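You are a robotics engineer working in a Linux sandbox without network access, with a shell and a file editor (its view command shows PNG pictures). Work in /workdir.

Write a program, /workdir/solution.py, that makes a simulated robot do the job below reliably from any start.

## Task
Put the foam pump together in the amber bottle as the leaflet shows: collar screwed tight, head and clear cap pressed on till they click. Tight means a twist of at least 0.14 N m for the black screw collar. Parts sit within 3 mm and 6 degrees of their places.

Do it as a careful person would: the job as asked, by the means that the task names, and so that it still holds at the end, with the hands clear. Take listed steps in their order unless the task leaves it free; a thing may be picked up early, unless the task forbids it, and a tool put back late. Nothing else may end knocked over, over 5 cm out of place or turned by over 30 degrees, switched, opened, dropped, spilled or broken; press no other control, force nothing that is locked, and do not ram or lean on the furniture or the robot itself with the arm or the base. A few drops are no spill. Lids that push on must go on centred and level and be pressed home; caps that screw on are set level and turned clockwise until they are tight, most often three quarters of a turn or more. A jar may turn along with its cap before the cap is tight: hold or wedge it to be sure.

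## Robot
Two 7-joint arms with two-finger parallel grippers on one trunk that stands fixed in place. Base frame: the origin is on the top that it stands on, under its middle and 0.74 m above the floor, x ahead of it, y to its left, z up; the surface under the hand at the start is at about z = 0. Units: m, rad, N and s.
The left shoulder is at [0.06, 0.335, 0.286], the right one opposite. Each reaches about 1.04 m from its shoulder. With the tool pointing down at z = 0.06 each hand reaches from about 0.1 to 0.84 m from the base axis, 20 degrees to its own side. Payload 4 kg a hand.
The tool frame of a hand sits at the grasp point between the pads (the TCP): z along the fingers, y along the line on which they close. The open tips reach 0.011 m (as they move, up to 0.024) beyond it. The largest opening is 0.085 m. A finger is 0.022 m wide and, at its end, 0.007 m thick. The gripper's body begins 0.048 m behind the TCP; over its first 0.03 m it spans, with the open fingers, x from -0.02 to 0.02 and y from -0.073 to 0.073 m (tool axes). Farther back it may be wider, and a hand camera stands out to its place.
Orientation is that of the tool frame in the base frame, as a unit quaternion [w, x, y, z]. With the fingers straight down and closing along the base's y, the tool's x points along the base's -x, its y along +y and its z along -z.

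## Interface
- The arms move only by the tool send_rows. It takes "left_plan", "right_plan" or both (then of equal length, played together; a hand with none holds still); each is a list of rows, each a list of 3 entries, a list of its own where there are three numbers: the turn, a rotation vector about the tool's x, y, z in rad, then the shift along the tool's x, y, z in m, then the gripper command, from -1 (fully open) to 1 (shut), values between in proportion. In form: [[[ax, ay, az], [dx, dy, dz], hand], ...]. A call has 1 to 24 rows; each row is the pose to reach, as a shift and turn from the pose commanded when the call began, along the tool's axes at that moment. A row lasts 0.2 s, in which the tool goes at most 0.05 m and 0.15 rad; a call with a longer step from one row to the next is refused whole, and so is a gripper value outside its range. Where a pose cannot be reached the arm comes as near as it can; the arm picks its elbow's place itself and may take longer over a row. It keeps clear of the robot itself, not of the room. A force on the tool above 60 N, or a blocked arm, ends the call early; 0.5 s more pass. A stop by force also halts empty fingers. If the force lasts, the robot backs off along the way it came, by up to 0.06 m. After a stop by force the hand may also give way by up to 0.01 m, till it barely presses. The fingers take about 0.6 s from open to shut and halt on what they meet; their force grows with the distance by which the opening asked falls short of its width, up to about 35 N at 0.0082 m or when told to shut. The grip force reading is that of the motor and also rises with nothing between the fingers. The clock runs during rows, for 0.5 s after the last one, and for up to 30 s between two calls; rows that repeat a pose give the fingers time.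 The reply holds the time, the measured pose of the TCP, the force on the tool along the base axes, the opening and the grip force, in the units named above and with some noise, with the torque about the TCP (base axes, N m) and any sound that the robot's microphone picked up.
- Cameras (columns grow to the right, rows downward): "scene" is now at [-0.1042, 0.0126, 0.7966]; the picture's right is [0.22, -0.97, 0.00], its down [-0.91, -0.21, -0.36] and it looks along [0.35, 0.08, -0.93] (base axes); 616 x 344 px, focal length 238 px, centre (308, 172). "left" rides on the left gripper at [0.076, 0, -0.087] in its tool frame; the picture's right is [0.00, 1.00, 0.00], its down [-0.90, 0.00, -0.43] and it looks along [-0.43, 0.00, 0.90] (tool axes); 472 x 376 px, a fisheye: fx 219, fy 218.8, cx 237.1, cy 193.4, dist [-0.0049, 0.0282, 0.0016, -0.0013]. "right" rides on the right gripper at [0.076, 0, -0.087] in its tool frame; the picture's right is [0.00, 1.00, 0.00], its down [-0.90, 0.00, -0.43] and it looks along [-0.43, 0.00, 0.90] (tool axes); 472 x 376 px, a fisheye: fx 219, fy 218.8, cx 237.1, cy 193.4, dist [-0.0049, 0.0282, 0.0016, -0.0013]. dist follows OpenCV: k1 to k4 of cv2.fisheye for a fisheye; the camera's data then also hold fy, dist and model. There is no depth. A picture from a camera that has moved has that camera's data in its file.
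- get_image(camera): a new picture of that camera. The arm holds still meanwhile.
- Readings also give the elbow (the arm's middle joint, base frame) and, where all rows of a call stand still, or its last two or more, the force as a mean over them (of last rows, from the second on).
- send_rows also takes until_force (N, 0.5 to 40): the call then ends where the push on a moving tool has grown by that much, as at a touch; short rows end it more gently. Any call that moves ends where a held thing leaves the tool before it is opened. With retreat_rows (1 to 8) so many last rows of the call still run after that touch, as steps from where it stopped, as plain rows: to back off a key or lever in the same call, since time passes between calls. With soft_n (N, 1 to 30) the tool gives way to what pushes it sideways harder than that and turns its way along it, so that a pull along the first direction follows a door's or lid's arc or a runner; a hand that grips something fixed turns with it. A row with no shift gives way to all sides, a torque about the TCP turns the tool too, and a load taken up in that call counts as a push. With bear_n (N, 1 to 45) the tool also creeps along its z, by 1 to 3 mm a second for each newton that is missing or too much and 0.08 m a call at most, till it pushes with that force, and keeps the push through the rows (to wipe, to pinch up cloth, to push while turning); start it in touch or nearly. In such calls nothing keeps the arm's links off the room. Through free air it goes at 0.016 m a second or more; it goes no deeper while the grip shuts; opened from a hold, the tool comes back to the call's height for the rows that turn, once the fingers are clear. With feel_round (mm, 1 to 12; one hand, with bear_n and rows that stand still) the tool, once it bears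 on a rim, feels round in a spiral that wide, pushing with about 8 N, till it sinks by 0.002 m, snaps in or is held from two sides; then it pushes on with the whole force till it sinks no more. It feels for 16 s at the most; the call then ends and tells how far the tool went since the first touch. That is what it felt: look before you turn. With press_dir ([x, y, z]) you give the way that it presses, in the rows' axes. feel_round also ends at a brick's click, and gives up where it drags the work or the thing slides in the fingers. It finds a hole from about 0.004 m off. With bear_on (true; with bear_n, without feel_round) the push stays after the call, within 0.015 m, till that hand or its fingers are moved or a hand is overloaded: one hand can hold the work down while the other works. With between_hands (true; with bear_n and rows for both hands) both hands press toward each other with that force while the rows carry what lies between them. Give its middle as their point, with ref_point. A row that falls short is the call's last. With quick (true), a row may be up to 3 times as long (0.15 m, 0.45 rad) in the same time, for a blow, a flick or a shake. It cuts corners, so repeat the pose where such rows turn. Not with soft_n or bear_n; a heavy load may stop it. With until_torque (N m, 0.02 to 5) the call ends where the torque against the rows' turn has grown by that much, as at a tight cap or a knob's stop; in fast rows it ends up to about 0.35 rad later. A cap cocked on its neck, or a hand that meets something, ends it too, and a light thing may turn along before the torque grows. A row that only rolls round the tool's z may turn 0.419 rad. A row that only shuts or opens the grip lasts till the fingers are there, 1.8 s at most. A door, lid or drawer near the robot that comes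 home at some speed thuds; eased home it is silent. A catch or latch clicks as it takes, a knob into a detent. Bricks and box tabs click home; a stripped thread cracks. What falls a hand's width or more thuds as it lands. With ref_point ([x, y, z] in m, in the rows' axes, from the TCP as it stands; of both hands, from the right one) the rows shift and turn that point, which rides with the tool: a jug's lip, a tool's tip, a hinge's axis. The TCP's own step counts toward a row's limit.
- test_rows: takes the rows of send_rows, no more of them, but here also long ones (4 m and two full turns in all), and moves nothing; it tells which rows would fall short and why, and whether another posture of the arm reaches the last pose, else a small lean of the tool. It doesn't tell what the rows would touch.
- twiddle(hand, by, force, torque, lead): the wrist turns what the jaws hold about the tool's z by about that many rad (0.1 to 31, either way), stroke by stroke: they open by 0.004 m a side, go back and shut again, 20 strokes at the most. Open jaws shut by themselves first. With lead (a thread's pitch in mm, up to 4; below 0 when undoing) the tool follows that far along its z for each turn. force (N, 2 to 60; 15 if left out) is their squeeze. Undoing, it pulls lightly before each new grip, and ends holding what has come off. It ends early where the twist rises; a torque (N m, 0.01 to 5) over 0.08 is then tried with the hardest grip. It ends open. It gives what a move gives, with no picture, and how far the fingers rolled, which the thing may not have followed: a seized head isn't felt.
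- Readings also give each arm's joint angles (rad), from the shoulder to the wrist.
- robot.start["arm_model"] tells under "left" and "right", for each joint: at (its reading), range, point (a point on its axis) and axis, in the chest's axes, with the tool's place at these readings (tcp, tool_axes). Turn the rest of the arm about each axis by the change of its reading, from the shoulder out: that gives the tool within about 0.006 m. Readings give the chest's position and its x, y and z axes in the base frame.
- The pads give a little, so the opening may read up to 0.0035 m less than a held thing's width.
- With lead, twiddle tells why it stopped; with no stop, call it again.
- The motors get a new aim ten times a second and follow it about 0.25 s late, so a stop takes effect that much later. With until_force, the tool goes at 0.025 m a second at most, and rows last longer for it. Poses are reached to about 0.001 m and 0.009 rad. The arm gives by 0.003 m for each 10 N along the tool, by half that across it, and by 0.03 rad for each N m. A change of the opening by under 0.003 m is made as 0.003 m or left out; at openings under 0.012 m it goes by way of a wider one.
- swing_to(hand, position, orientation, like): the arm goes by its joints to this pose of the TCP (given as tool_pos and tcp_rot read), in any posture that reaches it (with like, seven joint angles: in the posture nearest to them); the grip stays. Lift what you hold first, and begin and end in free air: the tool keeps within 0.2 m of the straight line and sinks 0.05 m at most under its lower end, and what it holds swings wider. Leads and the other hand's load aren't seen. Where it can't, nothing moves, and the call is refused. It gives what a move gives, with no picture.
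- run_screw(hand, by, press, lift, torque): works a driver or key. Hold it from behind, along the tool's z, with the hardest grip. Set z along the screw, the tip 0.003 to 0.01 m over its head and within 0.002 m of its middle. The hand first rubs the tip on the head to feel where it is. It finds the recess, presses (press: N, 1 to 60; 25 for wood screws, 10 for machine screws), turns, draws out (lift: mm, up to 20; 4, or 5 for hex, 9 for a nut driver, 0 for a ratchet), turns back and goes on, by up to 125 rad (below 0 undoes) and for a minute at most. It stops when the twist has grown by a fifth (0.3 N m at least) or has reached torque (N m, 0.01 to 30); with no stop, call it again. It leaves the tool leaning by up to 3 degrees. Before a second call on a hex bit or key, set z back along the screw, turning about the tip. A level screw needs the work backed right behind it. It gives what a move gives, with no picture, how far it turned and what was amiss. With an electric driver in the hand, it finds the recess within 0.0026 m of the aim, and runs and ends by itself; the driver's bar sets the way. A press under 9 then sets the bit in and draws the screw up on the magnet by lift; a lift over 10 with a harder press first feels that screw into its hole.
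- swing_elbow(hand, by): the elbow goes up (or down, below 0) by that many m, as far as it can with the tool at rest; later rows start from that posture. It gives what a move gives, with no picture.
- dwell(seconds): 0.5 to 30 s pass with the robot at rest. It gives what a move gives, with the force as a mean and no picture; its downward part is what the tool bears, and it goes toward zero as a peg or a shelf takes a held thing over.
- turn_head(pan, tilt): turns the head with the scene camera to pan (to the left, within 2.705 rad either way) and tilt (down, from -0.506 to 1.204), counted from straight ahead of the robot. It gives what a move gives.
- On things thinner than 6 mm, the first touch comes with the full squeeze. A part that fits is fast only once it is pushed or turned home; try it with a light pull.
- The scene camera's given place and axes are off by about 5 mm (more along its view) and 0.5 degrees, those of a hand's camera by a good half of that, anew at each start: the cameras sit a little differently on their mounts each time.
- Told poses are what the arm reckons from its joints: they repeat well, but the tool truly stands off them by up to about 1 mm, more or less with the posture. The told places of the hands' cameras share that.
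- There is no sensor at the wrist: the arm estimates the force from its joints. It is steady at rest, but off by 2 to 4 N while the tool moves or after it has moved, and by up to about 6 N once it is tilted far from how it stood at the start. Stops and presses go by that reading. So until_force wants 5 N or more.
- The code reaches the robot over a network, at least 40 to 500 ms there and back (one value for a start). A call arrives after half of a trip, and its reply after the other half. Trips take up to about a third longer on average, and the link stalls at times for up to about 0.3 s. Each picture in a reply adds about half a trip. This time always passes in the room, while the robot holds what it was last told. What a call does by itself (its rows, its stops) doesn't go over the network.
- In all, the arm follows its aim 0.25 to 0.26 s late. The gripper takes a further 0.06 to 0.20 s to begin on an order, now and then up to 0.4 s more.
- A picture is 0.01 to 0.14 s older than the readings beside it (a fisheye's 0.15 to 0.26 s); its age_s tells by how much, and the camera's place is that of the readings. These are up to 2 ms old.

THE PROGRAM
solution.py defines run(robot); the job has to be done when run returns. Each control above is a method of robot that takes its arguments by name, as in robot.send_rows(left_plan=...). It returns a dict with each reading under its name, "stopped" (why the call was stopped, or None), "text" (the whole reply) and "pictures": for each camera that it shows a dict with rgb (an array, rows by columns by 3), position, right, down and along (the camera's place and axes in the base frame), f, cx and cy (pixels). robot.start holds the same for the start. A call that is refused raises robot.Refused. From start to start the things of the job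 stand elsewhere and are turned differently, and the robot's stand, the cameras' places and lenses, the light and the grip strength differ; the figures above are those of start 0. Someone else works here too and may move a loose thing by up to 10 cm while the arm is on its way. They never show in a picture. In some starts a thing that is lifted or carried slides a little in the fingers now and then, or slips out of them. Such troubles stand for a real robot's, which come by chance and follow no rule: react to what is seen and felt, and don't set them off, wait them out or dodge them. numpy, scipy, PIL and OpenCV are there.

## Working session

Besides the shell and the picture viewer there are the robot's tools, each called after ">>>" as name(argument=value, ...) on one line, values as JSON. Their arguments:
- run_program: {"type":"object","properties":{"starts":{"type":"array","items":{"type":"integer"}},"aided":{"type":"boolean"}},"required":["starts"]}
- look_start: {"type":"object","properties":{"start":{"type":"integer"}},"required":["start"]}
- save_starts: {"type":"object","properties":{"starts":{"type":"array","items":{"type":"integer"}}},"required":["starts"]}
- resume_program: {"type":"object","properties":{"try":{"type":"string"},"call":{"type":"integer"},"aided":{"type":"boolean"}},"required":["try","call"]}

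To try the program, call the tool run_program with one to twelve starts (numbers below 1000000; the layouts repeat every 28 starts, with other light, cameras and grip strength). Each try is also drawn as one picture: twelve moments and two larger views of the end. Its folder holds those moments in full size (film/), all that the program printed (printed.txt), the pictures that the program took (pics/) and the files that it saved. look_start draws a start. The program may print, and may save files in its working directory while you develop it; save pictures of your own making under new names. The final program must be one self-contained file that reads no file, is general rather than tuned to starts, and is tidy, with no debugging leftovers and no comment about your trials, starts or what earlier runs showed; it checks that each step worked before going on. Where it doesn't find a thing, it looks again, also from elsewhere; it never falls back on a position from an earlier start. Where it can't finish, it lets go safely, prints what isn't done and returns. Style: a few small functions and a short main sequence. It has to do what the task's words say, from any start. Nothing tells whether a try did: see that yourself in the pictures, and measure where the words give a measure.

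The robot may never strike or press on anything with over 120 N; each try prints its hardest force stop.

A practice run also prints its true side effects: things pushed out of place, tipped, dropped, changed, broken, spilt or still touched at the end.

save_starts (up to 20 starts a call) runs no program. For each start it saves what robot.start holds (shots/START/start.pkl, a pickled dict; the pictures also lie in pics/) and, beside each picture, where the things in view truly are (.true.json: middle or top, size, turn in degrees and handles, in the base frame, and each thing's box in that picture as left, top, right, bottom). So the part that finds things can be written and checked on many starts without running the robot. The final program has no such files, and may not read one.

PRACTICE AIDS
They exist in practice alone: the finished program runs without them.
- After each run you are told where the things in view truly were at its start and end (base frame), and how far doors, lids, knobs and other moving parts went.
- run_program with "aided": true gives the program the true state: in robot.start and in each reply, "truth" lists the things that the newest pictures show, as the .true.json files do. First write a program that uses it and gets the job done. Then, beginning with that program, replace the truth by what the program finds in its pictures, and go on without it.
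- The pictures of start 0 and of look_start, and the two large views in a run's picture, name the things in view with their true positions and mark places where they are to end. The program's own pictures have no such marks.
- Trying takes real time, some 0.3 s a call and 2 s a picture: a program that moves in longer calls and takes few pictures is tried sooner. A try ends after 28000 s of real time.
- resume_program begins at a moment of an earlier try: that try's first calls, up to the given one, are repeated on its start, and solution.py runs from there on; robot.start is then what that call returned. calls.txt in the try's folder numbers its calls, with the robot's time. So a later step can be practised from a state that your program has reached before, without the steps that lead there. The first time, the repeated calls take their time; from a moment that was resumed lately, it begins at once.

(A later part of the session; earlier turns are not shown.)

```bash
cd /workdir; cat src/f_bench* 
```

```text
# ---------------------------------------------------------------- the two arms in the room

def best_of(options, count):
    """The cheapest of the first few options that exist; an option begins with its cost."""
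    return min(itertools.islice(filter(None, options), count), key=lambda option: option[0], default=None)


class Bench:
    """The arms, what is known of the room and the things, and moves that keep clear of them."""

    def __init__(self, robot):
        self.robot, self.arms = robot, [Arm(robot, "left"), Arm(robot, "right")]
        self.room, self.table = list(TABLE), None
        self.places, self.parking = {}, {}
        self.fitted = {}      # the parts in the bottle, with the heights of their feet

    def other(self, arm):
        return self.arms[arm is self.arms[0]]

    def clicked(self):
        return any(arm.clicked for arm in self.arms)

    def stack(self):
        """The bottle and the parts put in so far, in the bottle's frame."""
        return BOTTLE.solids + SHOULDER + [solid for part, height in self.fitted.items() for solid in moved(pose(height * Z), part.solids)]

    def things(self, *without):
        shapes = {BOTTLE: self.stack(), LEAFLET: EASEL}
        return [solid for thing, place in self.places.items() if thing not in without for solid in moved(place, shapes.get(thing, thing.solids))]

    def solids(self, *without):
        return self.room + self.things(*without)

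    def reach(self, arm, tools, solids, other=None):
        """Cost and posture for the first of some tool poses, such that the rest follow from it by short moves."""
        first = q = arm.chain.postures(tools[0])
        if not len(first):
            return None
        other = self.parked_balls(self.other(arm)) if other is None else other
        bulk, room, slack = np.array([ball for ball in hand_balls(0.05) if ball[3] > 0.02]), np.ones(len(q)), np.ones(len(q))
        for tool in tools:
            q, there = arm.chain.follow(q, tool)
            room = np.minimum(room, np.where(there, arm.clearance(q, solids, other, bulk), -1))
            slack = np.minimum(slack, arm.chain.slack(q))
            good = (room > 0.003) & (slack > 0.04)
            first, q, room, slack = first[good], q[good], room[good], slack[good]
            if not len(q):
                return None
        travel = norm((first - arm.q) * JOINT_WEIGHTS, axis=1)
        detour = np.maximum(0, -arm.clearance((first + arm.q) / 2, solids, other, bulk))
        cost = 0.12 * travel + 5 * detour + 25 * np.maximum(0, 0.04 - room) + 3 * np.maximum(0, 0.3 - slack) + 2 * np.maximum(0, 0.4 - np.abs(q[:, 5]))
        cost += sum(np.maximum(0, 2 - norm((first - posture) * JOINT_WEIGHTS, axis=1)) for posture in arm.shunned)
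        return cost.min(), first[cost.argmin()]

    def clearance(self, arm):
        solids, other, hand = self.solids(), self.other(arm).balls(), arm.hand()
        return lambda q: arm.clearance(q, solids, other, hand)

    def way(self, arm, q, margins=(0.025, 0.018, 0.012, 0.008), rounds=60):
        return next(filter(None, (route(arm.chain, arm.q, q, self.clearance(arm), margin, rounds) for margin in margins)), [])

    def go(self, arm, q):
        """Swing an arm to a posture by a free way, found anew where the arm leaves the planned one."""
        target = arm.chain.forward(q[None])[0][0]
        for attempt in range(4):
            if attempt:
                side = arm.chain.within(arm.q + 0.25 * random.standard_normal((40, 7)))
                all(map(arm.swing, self.way(arm, side[self.clearance(arm)(side).argmax()], rounds=10)))
            all(map(arm.swing, self.way(arm, q)))
            if np.abs(arm.tool - target).max() < 0.02:
                return
        arm.shunned.append(q)
        raise Trouble(f"no free way for the {arm.side} arm")

    def furnish(self, table):
        """Take the room from the table's outline: an edge far from the arms' bases stands at a wall with a shelf."""
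        self.table, (frame, half) = block(table, [0.8, 1.22, 1]), (table, TOP.solids[0][1])
        for axis, sign in itertools.product((0, 1), (1, -1)):
            out = sign * frame[:3, axis]
            edge, facing = frame[:3, 3] @ out + half[axis], turn(Z, np.arctan2(out[1], out[0]))
            self.room.append(block(facing @ pose([edge + 0.95, 0, 0]), [1, 6, 6]))
            if min(edge - base[:3, 3] @ out for base, _ in ARM_BASES) > 0.15:
                fixtures = block(facing @ pose([edge + 0.5, 0, 0]), [1, 6, 6]), block(facing @ pose([edge + 0.3, 0, 1.645]), [1, 6, 2])
                self.room += [solid for solid in fixtures if min(gap(arm.balls(), [solid]) for arm in self.arms) > -0.025]
        for arm in self.arms:
            if distance(arm.chain.points[3], self.room) < 0.08:
                (arm.chain.high if arm.q[1] < 0 else arm.chain.low)[1] = 0

    def choose_parking(self, arm):
        """A roomy, compact posture away from the work, and easy to get to from the way the arm stands."""
        q = arm.chain.within(arm.q + random.standard_normal((5000, 7)) * [0.9, 0.5, 0.8, 0.5, 0.5, 0.5, 0])
        tool, joints, _ = arm.chain.forward(q)
        balls = np.concatenate([link_balls(tool, joints), tool[:, None, :, 3] * [1, 1, 1, 0.05]], 1)
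        span = norm(balls[..., :2] - arm.chain.points[0][:2], axis=2).max(1)
        fit = (span < 0.42) & (balls[..., 2].min(1) > 0.22) & (balls[..., 2].max(1) < 0.8) & (tool[:, 2, 3] < 0.6)
        q, balls = q[fit], balls[fit]
        room = arm.clearance(q, self.solids(), self.other(arm).balls(), hand_balls(OPEN))
        work = (self.places[BOARD][:3, 3] + self.places[BOTTLE][:3, 3]) / 2
        away = np.minimum(distance(balls[..., :3], [rod(work, work + 0.6 * Z, 0)]), 0.5)
        merit = away.mean(1) + away[:, 4:].min(1) + 10 * np.minimum(room, 0.04) - 0.05 * norm(q - arm.q, axis=1)
        self.parking[arm] = next((own for own in q[np.argsort(-merit)[:30]] if self.way(arm, own, [0.02], 5)), arm.q)

    def parked_balls(self, arm):
        tool, joints, _ = arm.chain.forward(self.parking[arm][None])
        return np.vstack([link_balls(tool, joints)[0], carry(tool[0], hand_balls(OPEN))])

    def parked(self, arm):
        return np.abs(arm.q - self.parking[arm]).max() < 0.2

    def park(self, arm):
        if not self.parked(arm):
            self.go(arm, self.parking[arm])

    def send(self, arm, q):
        """Bring one arm to a posture with the other out of its way."""
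        self.park(self.other(arm))
        self.go(arm, q)

    def plan_look(self, point, span, leans, arms, dislike, other=None):
        """Cost, arm and posture for a clear sight of a point; dislike puts a cost on the direction that it is seen from."""
        solids, screens = self.solids(), [solid for solid in self.things() if norm((solid[0][:3, 3] - point)[:2]) > 0.02]

        def option(arm):
            frame = turn(Z, random.uniform(0, 7)) @ turn(Y, random.uniform(*leans)) @ turn(Z, random.uniform(0, 7))
            eye = point + span * frame[:3, 2]
            tool = pose(eye) @ frame @ TOOL_DOWN @ turn(Y, 0.15) @ pose(-CAMERA_PLACE)
            hand, sight = carry(tool, arm.hand()), [rod(eye, point + 0.05 * frame[:3, 2], 0.01)]
            clear = first_hit(eye, -frame[None, :3, 2], screens + MAST + ARM_BASES)[0] > span - 0.04 and gap(hand, solids + MAST + ARM_BASES) > 0.025
            found = clear and (other is None or min(apart(hand, other) - 0.03, gap(other, sight)) > 0) and self.reach(arm, [tool], solids, other)
            if found and gap(link_balls(*arm.chain.forward(found[1][None])[:2])[0], sight) > 0:
                return found[0] + dislike(frame[:3, 2]) + 0.5 * (not self.parked(self.other(arm))), arm, found[1]
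        return best_of((option(arm) for _ in range(200) for arm in arms), 16)

    def plan_pick(self, arm, part, grasp):
        tool = self.places[part] @ grasp.tool
        return self.reach(arm, [approach(tool), tool, lifted(tool, self.lift(part))], self.solids(part))

    def lift(self, part):
        """How far a part has to rise to come free of what it stands on or in."""
        balls, heights = carry(self.places[part], balls_of(part.solids)), np.arange(0.04, 0.14, 0.01)
        free = gap(carry(pose(np.outer(heights, Z)), balls), self.solids(part)) > 0.005
        return heights[np.argmax(free)]

    def plan_put(self, arm, part, grasp, count=24):
        """Cost, posture and the part's pose at its seat."""
        solids, hand = self.solids(part, BOTTLE), hand_balls(grasp.band.width + 0.008)
        rise = self.hover_height(part)

        def option(yaw):
            seat = lifted(self.places[BOTTLE], part.seat) @ turn(Z, yaw)
            tools = lifted(seat @ grasp.tool, np.array([rise, 0.0, 0.05]))
            found = gap(carry(tools, hand), solids + MAST + ARM_BASES).min() > 0.008 and self.reach(arm, tools, solids)
            return found and (*found, seat)
        return best_of(map(option, around(24)[np.arange(24) * 7 % 24]), count)

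    def hover_height(self, part):
        """How far above its seat a part is well clear of the bottle and what sticks out of it."""
        return top_of(self.stack()) + 0.025 - part.seat

    def plan_direct(self, part):
        """Cost, arm, grasp and posture for taking a part so that it can go straight into the bottle."""
        puts = {}

        def option(grasp, arm):
            pick, key = self.plan_pick(arm, part, grasp), (arm, *np.round(grasp.tool[2, :3], 2))
            if pick and key not in puts:
                puts[key] = self.plan_put(arm, part, grasp, 3)
            return pick and puts[key] and (grasp.cost + pick[0] + puts[key][0], arm, grasp, pick[1])
        choices = grasps(part, self.places[part], self.solids(part), self.stack())
        return best_of((option(grasp, arm) for grasp in choices for arm in self.arms), 8)

    def free_spots(self, part):
        """Free places on the table, best first: roomy, near the bottle and not too near an arm's base."""
        grid = np.stack(np.meshgrid(np.arange(0.1, 0.6, 0.025), np.arange(-0.6, 0.5, 0.025), [0.012]), -1).reshape(-1, 3)
        things = self.solids(part)[1:] + MAST + ARM_BASES
        room = np.minimum(distance(grid[:, None] + np.outer([0, 0.08], Z), things).min(1), -distance(grid, [self.table]))
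        spans = np.array([norm((grid - arm.chain.points[0])[:, :2], axis=1) for arm in self.arms])
        cost = 20 * np.maximum(0, 0.11 - room) + norm(grid - self.places[BOTTLE][:3, 3], axis=1)
        cost += 10 * np.maximum(0, np.abs(spans - 0.46) - 0.17).sum(0) + random.uniform(0, 0.1, len(grid))
        order = np.argsort(cost)
        return grid[order[room[order] > 0.05]][:5] * [1, 1, 0]

    def plan_set_down(self, arm, part, grasp, standing):
        """Cost, posture and the part's pose for setting it on the table, on its foot or else on its side."""
        solids = self.solids(part)
        hand = np.vstack([hand_points(grasp.band.width), hand_points(grasp.band.width + 0.012)])

        def option(spot, yaw):
            place = pose(spot) @ turn(Z, yaw) @ rest
            tools = lifted(place @ grasp.tool, np.array([0.05, 0.001]))
            clear = gap(carry(tools, hand), solids + MAST + ARM_BASES).min() > 0.5 * MM
            found = clear and self.reach(arm, tools, solids)
            return found and (*found, place)
        rest = np.eye(4) if standing else lying(part) @ turn(Z, -np.arctan2(grasp.tool[1, 2], grasp.tool[0, 2]))
        if (rest @ grasp.tool)[2, 2] < -0.2:
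            return best_of(itertools.starmap(option, itertools.product(self.free_spots(part), around(12))), 6)

    def plan_shift(self, part, standing):
        """Cost, arm, grasp and posture for taking a part so that it can be set down in a better way."""
        puts = {}

        def option(grasp, arm):
            pick, key = self.plan_pick(arm, part, grasp), (arm, *np.round(grasp.tool[2], 3))
            if pick and key not in puts:
                puts[key] = self.plan_set_down(arm, part, grasp, standing)
            return pick and puts[key] and (grasp.cost + pick[0] + puts[key][0], arm, grasp, pick[1])
        choices = grasps(part, self.places[part], self.solids(part))
        return best_of((option(grasp, arm) for grasp in choices for arm in self.arms), 4)

    def plan_above(self, arm, height, other=None, count=12):
        """Cost, arm, posture and tool pose for working straight down on the bottle's axis."""
        solids = self.solids(BOTTLE)

        def option(yaw):
            tool = lifted(self.places[BOTTLE], height) @ turn(Z, yaw) @ TOOL_DOWN
            found = self.reach(arm, lifted(tool, np.array([0.04, -0.01])), solids, other)
            return found and (found[0], arm, found[1], tool)
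        return best_of(map(option, around(12)[np.arange(12) * 5 % 12]), count)

    def plan_hold(self, height):
        """Cost, arm, posture and tool pose for holding the bottle from the side so that the other arm can work above it."""
        solids = self.solids(BOTTLE)

        def option(arm, yaw, tilt):
            tool = lifted(self.places[BOTTLE], 0.036) @ turn(Z, yaw) @ turn(Y, tilt) @ TOOL_DOWN @ pose([0, 0, -0.006])
            way = np.array([approach(tool), tool])
            found = gap(carry(way, hand_balls(OPEN)), solids + MAST + ARM_BASES).min() > 0.004 and self.reach(arm, way, solids)
            return found and (found[0] + 3 * (1.4 - tilt), arm, found[1], tool)

        def shared(cost, arm, q, tool):
            tools, joints, _ = arm.chain.forward(arm.chain.follow(q[None], tool)[0])
            above = self.plan_above(self.other(arm), height, link_balls(tools, joints)[0], 4)
            return above and (cost + above[0], arm, q, tool)
        options = filter(None, itertools.starmap(option, itertools.product(self.arms, around(36), (1.4, 1.25))))
        return best_of(itertools.starmap(shared, sorted(options, key=lambda option: option[0])), 6)
```

```bash
cd /workdir; cat src/g_watch* src/h_task*
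```

```text
# ---------------------------------------------------------------- keeping track of the things

CONVINCING = {TOP: 0.3, LEAFLET: 0.3, BOARD: 0.08, HEAD: 0.06}
SEATED = {SEAL: 0.28, BARREL: 0.15, PISTON: 0.2, COLLAR: 0.12}


def convincing(thing, find):
    return find.quality > CONVINCING.get(thing, 0.1)


def calibrate(arm, picture):
    """Find how the hand's camera sits on its mount from where it sees the open fingers."""
    view = View(picture, np.zeros((0, 4))).within(arm.tool)
    pads = fit([Match(PADS, view, [])], np.eye(4), [0.003, 0.003, 0.003, 0, 0, 0.004], blurs=(BLURS[0], *BLURS))
    arm.camera_error = inv(view.frame) @ inv(pads.place) @ view.frame


def picture_of(bench, camera):
    return bench.robot.get_image(camera=camera)["pictures"][camera]


def view_of(bench, picture, arm=None, loaded=True):
    return View(picture, np.vstack([own.balls(loaded) for own in bench.arms]), arm.camera_error if arm else np.eye(4))


def glance(bench, arm):
    return view_of(bench, picture_of(bench, arm.side), arm)


def look(bench, point, span, count, views=(), leans=(0, 0.6)):
    """Views of a point from several sides, added to those at hand; an arm that holds something does the looking itself."""
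    views = list(views)

    def alike(way):
        return 5 * sum(max(0, 0.55 - norm(unit(view.eye - point) - way)) for view in views)
    for _ in range(count):
        plan = bench.plan_look(point, span, leans, [arm for arm in bench.arms if arm.part] or bench.arms, alike)
        if plan:
            bench.send(*plan[1:])
            views.append(glance(bench, plan[1]))
    require(views, "no hand can get a sight of the place")
    return views


def matches_of(bench, thing, views, place, screens=[]):
    """The thing as it would show among the others, at about this place or in the open."""
    others, shape = MAST[:3] + ARM_BASES + bench.things(thing) + screens, assembly(bench) if thing is BOTTLE else thing
    return [Match(shape, view, others, nearby(others, middle_of(thing, place), 0.04 * (thing is not BOARD))) for view in views]


def assembly(bench):
    """The bottle with what shows of the parts in it, as one thing."""
    frames = [(pose(height * Z), part) for part, height in bench.fitted.items() if part not in (SPRING, CAP)]
    return replace(BOTTLE, solids=BOTTLE.solids + [solid for frame, part in frames for solid in moved(frame, part.solids)],
                   holes=[hole for frame, part in frames[-1:] for hole in moved(frame, part.holes)])


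def ground_of(bench):
    return moved(bench.table[0], TOP.solids) + (moved(bench.places[BOARD], BOARD.solids) if BOARD in bench.places else [])


def station_of(bench, part):
    return bench.places[BOARD] @ pose(MM * np.array(STATIONS[part]))


def scan_room(bench):
    """Find the table, the leaflet, the board and roughly the bottle with the head's camera, and with more views where it takes them."""
    views = [view_of(bench, bench.robot.start["pictures"][arm.side], arm) for arm in bench.arms]
    places, others = {}, MAST[:3] + ARM_BASES
    for pans, tilt in (((-0.9, 0.9, 0), 1.2), ((-1.6, -0.45, 0.45), 1.0), ((-1.2, 1.3, 0), 0.8)):
        for pan in pans:
            bench.robot.turn_head(pan=pan, tilt=tilt)
            views.insert(0, view_of(bench, picture_of(bench, "scene")))
        for thing in (thing for thing in (TOP, LEAFLET, BOARD, BOTTLE) if thing not in places):
            matches = [Match(thing, view, others) for view in (views if thing is LEAFLET else views[:-2])]
            ground = moved(places[TOP], TOP.solids) if TOP in places else TABLE
            find = search(matches, 0.2 * X, 0.8, ground, count=2 if thing is TOP else 5, blurs=BLURS[:2])
            if convincing(thing, find):
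                places[thing] = find.place
                others = others + moved(find.place, {TOP: [], LEAFLET: EASEL}.get(thing, thing.solids))
        if len(places) == 4:
            bench.furnish(places.pop(TOP))
            bench.places = places
            return
    raise Trouble("the table, the leaflet, the board and the bottle are not all in sight")


def spot_board(bench, views, shift=0.003):
    """Refit the board, either way round, and seek it anew if it is not where it was; the parts on its stations go with it."""
    last = bench.places[BOARD]
    matches = matches_of(bench, BOARD, views, last)
    find = fit(matches, last, freedom(BOARD, shift, 3 * shift), blurs=(BLURS[0], *BLURS))
    if shift > 0.005 or not convincing(BOARD, find) and find.length > 300:
        start = find if convincing(BOARD, find) else search(matches, last[:3, 3], 0.15, TABLE)
        find = best_finds([fit(matches, start.place @ turn(Z, yaw), freedom(BOARD, 0.004, 0.01)) for yaw in (0, np.pi)], 1)[0]
    if convincing(BOARD, find) and find.length > 300:
        for thing, place in bench.places.items():
            if distance(middle_of(thing, place) * [1, 1, 0], moved(last, BOARD.solids)) < MM:
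                bench.places[thing] = find.place @ inv(last) @ place


def spot(bench, thing, views, centre, radius):
    """Seek the bottle or a part in these views, on its station and on the ground within a circle; tell whether it is there."""
    ground, station = ground_of(bench), station_of(bench, thing) if thing in PARTS else pose(Z)
    matches = matches_of(bench, thing, views, station)
    find = search(matches, centre, radius, ground, count=3)
    find.place = rested(thing, find.place, ground)
    home = fit(matches, station, freedom(BOARD, 0.7 * MM, 0), blurs=BLURS[1:], rounds=3)
    find = home if home.score > 0.85 * find.score else find
    if convincing(thing, find):
        bench.places[thing] = find.place
    return convincing(thing, find)


def survey(bench):
    """Find the board, the bottle and the parts from above, keeping clear of where they may stand."""
    board, known, tube = bench.places[BOARD], bench.room, MM * np.r_[STATIONS[BARREL][:2], 0]
    bench.room = known + [block(board, [0.6, 0.4, 0.14])] + moved(board, [rod(side * tube, side * tube + 0.135 * Z, 0.022) for side in (1, -1)])
    views = [view for x in (0.15, 0, -0.15) for view in look(bench, (board @ [x, 0, 0.03, 1])[:3], 0.27, 2)]
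    bench.room = known
    spot_board(bench, views, 0.008)
    for thing in (BOTTLE, SEAL, GAUZE, COLLAR, PISTON, BARREL, HEAD, CAP, SPRING):
        spot(bench, thing, views, board[:3, 3], 0.35)


def locate(bench, thing):
    """Find the bottle or a part where it was last seen, else from farther off all over the table."""
    centre = middle_of(thing, bench.places[thing] if thing in bench.places else station_of(bench, thing)) * [1, 1, 0]
    height = (0.09 if thing is BOTTLE else 0.03) * Z
    with suppress(Trouble):
        views = look(bench, centre + height, 0.2, 2)
        spot_board(bench, views)
        if spot(bench, thing, views, centre, 0.13):
            return
    for step in (0.1, 0.25):
        for point in centre + step * heading(around(4) + random.uniform(0, 2)):
            with suppress(Trouble):
                if distance(point, [bench.table]) < 0 and spot(bench, thing, look(bench, point, 0.3, 2), point, 0.2):
                    near = middle_of(thing, bench.places[thing]) * [1, 1, 0]
                    if spot(bench, thing, look(bench, near + height, 0.2, 2), near, 0.03):
                        return
    raise Trouble(f"the {thing.name} is nowhere to be seen")


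def confirm(bench, thing, views, screens=[]):
    """Correct the place of a thing along the ground from fresh views, as far as they show it; it must not have gone."""
    place = bench.places[thing]
    find = triangulate(matches_of(bench, thing, views, place, screens), place, [0.002, 0.002, 0.001 if views[1:] else 0.0004])
    if find.length > 60:
        require(convincing(thing, find), f"the {thing.name} is no longer where it was")
        line_up(views, find)
        level = (place - find.place)[2, 3]
        line_up(views, replace(find, misses=[-level * Z] * len(views)))
        bench.places[thing] = lifted(find.place, level)


def watch_hand(bench, arm):
    """Views of a part held over the bottle: by the hand that holds it, and by the other from the side if it can get there."""
    helper, point = bench.other(arm), (bench.places[BOTTLE] @ [0, 0, top_of(bench.stack()) + 0.02, 1])[:3]
    swept = np.vstack(carry(pose(np.outer([0, 0.5, 1], -bench.hover_height(arm.part) * Z)), arm.balls()))
    plan = bench.plan_look(point, 0.24, (0.9, 1.4), [helper], lambda way: 2 - 2 * abs(way @ arm.tool[:3, 1]), swept)
    if plan:
        with suppress(Trouble):
            bench.go(*plan[1:])
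    return [view_of(bench, picture_of(bench, own.side), own, loaded=False) for own in (helper, arm)[not plan:]]


def check_hold(arm, views):
    """Correct how the part sits between the fingers, and line the views up on it."""
    matches, doubt = [Match(arm.part, view.within(arm.tool), [], fingers(arm.width)) for view in views], [0.001, 0.0003, 0.001]
    find = triangulate(matches, inv(arm.grasp.tool), doubt)
    slid = best_finds([fit(matches, find.place, [0.004, 0, 0.004, 0, 0.12, 0], blurs=(BLURS[1], *BLURS[1:])) for _ in range(3)], 1)[0]
    slid = triangulate(matches, slid.place, doubt)
    if slid.score > 1.5 * find.score + 10:
        find = slid
    if convincing(arm.part, find):
        arm.grasp.tool = inv(find.place)
        line_up(views, find)
    for view in views:
        view.within(inv(arm.tool))


def spot_fitted(bench, part, views):
    """The best find of a part at the top of the stack, seated or cocked."""
    guess = lifted(bench.places[BOTTLE], bench.fitted[part])
    below = moved(bench.places[BOTTLE], bench.stack()[:-len(part.solids)])
    matches = [Match(part, view, MAST[:3] + ARM_BASES + bench.things(BOTTLE), below) for view in views]
    starts = [guess @ turn(Z, yaw) for yaw in around(8 if part is HEAD else 1)]
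    finds = [fit(matches, start, [MM, MM, 0.002, 0.02, 0.02, 0.3 * (part is HEAD)], blurs=BLURS[1:]) for start in starts]
    if best_finds(finds, 1)[0].quality < 0.15:
        finds += [fit(matches, lifted(guess, rise), [0.003, 0.003, 0.004, 0.15, 0.15, 0.1], blurs=(BLURS[1], *BLURS[1:])) for rise in np.arange(0, 0.03, 0.004)]
    return best_finds(finds, 1)[0]


def inspect(bench, part):
    """Make sure from two sides, in doubt from two more, that a part sits in the bottle; tell how far above its seat."""
    views, leans = [], (0.1, 0.35) if part is SPRING else (0.4, 0.9)
    for _ in range(2):
        views = look(bench, bench.places[BOTTLE][:3, 3] + (part.seat + part.height - 0.02) * Z, 0.18, 2, views, leans)
        confirm(bench, BOTTLE, views)
        find = spot_fitted(bench, part, views)
        top = (inv(bench.places[BOTTLE]) @ find.place @ [0, 0, part.height, 1])[:3] - (part.seat + part.height) * Z
        if part is SPRING or find.quality > SEATED.get(part, 0.08) and norm(top[:2]) < 0.004 and -0.005 < top[2] < part.proud + 0.004 and find.place[2, 2] > 0.98:
            return top[2]
    del bench.fitted[part]
    bench.places[part] = find.place if convincing(part, find) else bench.places[BOTTLE]
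    raise Trouble("it is not in its place")


# ---------------------------------------------------------------- handling the parts

TOUCH = 6.0
FIRM = 45.0
TIGHT = 0.3
PECKS = np.vstack([np.zeros(3), 1.3 * MM * heading(around(6)), 2.6 * MM * heading(around(12))])


def arrive(bench, arm, q, thing, tool):
    """Bring an arm near a thing and look; the tool pose follows the thing to where it now shows."""
    last = bench.places[thing]
    bench.go(arm, q)
    confirm(bench, thing, [glance(bench, arm)])
    return bench.places[thing] @ inv(last) @ tool


def pick(bench, part, arm, grasp, q):
    """Take a part and lift it free."""
    arm.grip(grasp.opening)
    bench.park(bench.other(arm))
    tool = arrive(bench, arm, q, part, bench.places[part] @ grasp.tool)
    arm.move(approach(tool))
    if part is SEAL and not arm.move(lifted(tool, -0.01), 0.003, TOUCH) and arm.tool[2, 3] < tool[2, 3] - MM:
        deeper = arm.aim[2, 3] + 0.7 * MM - tool[2, 3]      # just clear of what lies inside the ring
        tool, grasp.tool = lifted(tool, deeper), lifted(grasp.tool, deeper)
    arm.move(tool, 0.004, None if part is SEAL else TOUCH)
    arm.grasp = grasp
    if norm(arm.tool[:3, 3] - tool[:3, 3]) < 0.002:
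        arm.grip(grasp.band.width - grasp.band.squeeze)
    if not (arm.holding() and arm.width < grasp.band.width + 0.003):
        arm.grip(grasp.opening)
        arm.move(approach(tool))
        raise Trouble("the fingers did not get hold of it")
    arm.move(lifted(arm.aim, bench.lift(part)), 0.008)
    arm.part = part
    del bench.places[part]


def let_go(arm):
    """Open the fingers and draw them back along themselves."""
    arm.part = None
    arm.grip(arm.grasp.opening)
    arm.move(arm.aim @ pose(-0.045 * Z), 0.008)


def set_down(bench, arm, stances=(True, False)):
    """Put what the arm holds on a free place on the table, standing if it can, else lying."""
    plan = next(filter(None, (bench.plan_set_down(arm, arm.part, arm.grasp, standing) for standing in stances)), None)
    require(plan, "there is no way to set it down")
    bench.send(arm, plan[1])
    arm.move(lifted(plan[2] @ arm.grasp.tool, -MM), 0.003, TOUCH)
    bench.places[arm.part] = plan[2]
    let_go(arm)


def fetch(bench, part):
    """The arm that holds the part so that it can go in; a part that lies awkwardly is first set down in a better way."""
    for _ in range(3):
        if part not in bench.places or part is BARREL or bench.places[part][2, 3] < 0.08:
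            locate(bench, part)
        plan = bench.plan_direct(part)
        if plan:
            pick(bench, part, *plan[1:])
            return plan[1]
        plan, standing = next(((plan, standing) for standing in (True, False) for plan in [bench.plan_shift(part, standing)] if plan), (None, None))
        require(plan, "neither hand can get at it")
        pick(bench, part, *plan[1:])
        set_down(bench, plan[1], [standing])
    raise Trouble("it keeps lying awkwardly")


def feel_in(arm, tool, push):
    """Lower the held part till the tool is at this pose; where it is stopped short, lift it a little and try beside."""
    centre, least, peck, height = np.zeros(3), np.inf, 0, arm.aim[2, 3] - tool[2, 3]
    while peck < len(PECKS):
        aim = pose(centre + PECKS[peck]) @ tool
        arm.move(lifted(aim, height))
        arm.move(lifted(aim, -0.002), 0.003, push)
        short = arm.tool[2, 3] - tool[2, 3]
        if not arm.holding() or short < 0.0025:
            return arm.holding()
        if short < least - 0.002:
            centre, least, peck = centre + PECKS[peck], short, 0
        peck, height = peck + 1, short + 0.002
        arm.move(lifted(aim, height))
    return False


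def turn_toward(frame, other):
    """The turn about its z that brings a frame nearest to another."""
    axes = frame[:3, :3].T @ other[:3, :3]
    return np.arctan2(axes[1, 0] - axes[0, 1], axes[0, 0] + axes[1, 1])


def put(bench, arm):
    """Carry the held part over the bottle, feel it into its place and let go."""
    part, plan = arm.part, bench.plan_put(arm, arm.part, arm.grasp)
    require(plan, "the hand can't bring it to the bottle")
    bench.send(arm, plan[1])
    views = watch_hand(bench, arm)
    arm.move(arm.aim)
    require(arm.holding(), "it slipped out of the fingers")
    check_hold(arm, views)
    confirm(bench, BOTTLE, views, moved(arm.tool @ inv(arm.grasp.tool), part.solids))
    seat = lifted(bench.places[BOTTLE], part.seat) @ turn(Z, turn_toward(bench.places[BOTTLE], arm.aim @ inv(arm.grasp.tool)))
    above = release_height(part, arm.grasp.band.width, arm.grasp.tool, bench.stack(), 0)
    require(above < np.inf, "it has slid too far in the fingers")
    hover = lifted(seat @ arm.grasp.tool, bench.hover_height(part))
    arm.move(hover)
    arm.clicked = bench.other(arm).clicked = False
    if not feel_in(arm, lifted(seat @ arm.grasp.tool, part.proud + above), 12 if part is HEAD else TOUCH):
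        arm.move(lifted(arm.aim, hover[2, 3] - arm.aim[2, 3]), 0.008)
        raise Trouble("it does not go in" if arm.holding() else "it slipped out of the fingers")
    if part is SEAL:      # sliding deeper frees the inner finger if the ring clings to it
        arm.grip(0.0135)
        arm.move(lifted(arm.tool, -0.015), 0.002, 30)
    let_go(arm)
    bench.fitted[part] = part.seat + part.proud


def screw_tight(bench):
    """Hold the bottle with one hand and turn the collar with the other until it resists."""
    height = bench.fitted[COLLAR] + 0.009 + tip_reach(0.047)
    plan = bench.plan_hold(height)
    require(plan, "neither hand can hold the bottle")
    _, holder, q, tool = plan
    holder.grip(OPEN)
    bench.park(bench.other(holder))
    tool = arrive(bench, holder, q, BOTTLE, tool)
    holder.move(approach(tool))
    try:
        require(holder.move(tool, 0.004, TOUCH), "the hand met something on its way to the bottle")
        holder.grip(0.047)
        require(0.052 < holder.width < 0.06, "the fingers missed the bottle")
        twist_collar(bench, bench.plan_above(bench.other(holder), height, holder.balls()))
    finally:
        holder.grip(OPEN)
        holder.move(approach(tool), 0.008)


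def twist_collar(bench, plan):
    require(plan, "the hand can't get above the collar")
    _, arm, q, tool = plan
    arm.grip(0.07)
    tool = arrive(bench, arm, q, BOTTLE, tool)
    arm.move(lifted(tool, 0.04))
    try:
        require(arm.move(tool, 0.004, TOUCH), "the hand met something on its way to the collar")
        for _ in range(3):
            arm.read(bench.robot.twiddle(hand=arm.side, by=20, force=20, torque=TIGHT, lead=3))
            if arm.reply["stopped"]:
                break
        require("torque asked for" in str(arm.reply["stopped"]), "it does not get tight")
    finally:
        arm.grip(0.07)
        arm.move(lifted(arm.aim, 0.05), 0.008)


def press_home(bench, part):
    """Press on the top of a part with the closed fingers until it clicks, keeping the tips from straying as the arm gives."""
    plan = best_of((bench.plan_above(arm, part.seat + part.height + tip_reach(0)) for arm in bench.arms), 2)
    require(plan, "neither hand can get above it")
    _, arm, q, tool = plan
    arm.grip(0)
    bench.park(bench.other(arm))
    tool = arrive(bench, arm, q, BOTTLE, tool)
    arm.move(lifted(tool, 0.015))
    way, unloaded = [arm.aim], arm.force[2]
    while len(way) < 25 and not bench.clicked() and arm.force[2] - unloaded < FIRM:
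        stray = ((arm.tool - tool) @ [0, 0, tip_reach(0), 1])[:3] * [1, 1, 0]
        way.append(pose(-1.3 * stray * (arm.force[2] - unloaded > 3) - 0.002 * Z) @ arm.aim)
        arm.move(way[-1])
    arm.move(way[0], 0.004)
    arm.move(lifted(tool, 0.04))


def recover(bench):
    """Take stock after a trouble: forget a part that is no longer held and find the bottle again."""
    for arm in bench.arms:
        if arm.part and not arm.holding():
            bench.places[arm.part], arm.part = pose(arm.tool[:3, 3] * [1, 1, 0]), None
    locate(bench, BOTTLE)


def add(bench, part):
    """Get one part into its place and make it fast, starting over where a step fails."""
    for attempt in range(8):
        try:
            if attempt:
                recover(bench)
            if part not in bench.fitted:
                put(bench, next((arm for arm in bench.arms if arm.part), None) or fetch(bench, part))
            inspect(bench, part)
            if part.proud:
                screw_tight(bench) if part is COLLAR else press_home(bench, part)
                bench.fitted[part] = part.seat
                require(inspect(bench, part) < 0.003, "it is not home")
            return
        except Trouble as trouble:
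            print(f"{part.name}: {trouble}")
    raise Trouble(f"gave up on the {part.name}")


def withdraw(bench):
    """Let go of everything and take both hands away."""
    for arm in bench.arms:
        with suppress(Trouble):
            if arm.part:
                set_down(bench, arm)
        with suppress(Trouble):
            if arm in bench.parking:
                bench.park(arm)


def run(robot):
    bench, missing = Bench(robot), list(PARTS)
    try:
        for arm in bench.arms:
            calibrate(arm, robot.start["pictures"][arm.side])
        scan_room(bench)
        for arm in bench.arms:
            bench.choose_parking(arm)
        survey(bench)
        while missing:
            add(bench, missing[0])
            del missing[0]
    except Trouble as trouble:
        print(trouble)
    withdraw(bench)
    print("Not done: " + ", ".join(part.name for part in missing) if missing else "The pump is put together.")
```

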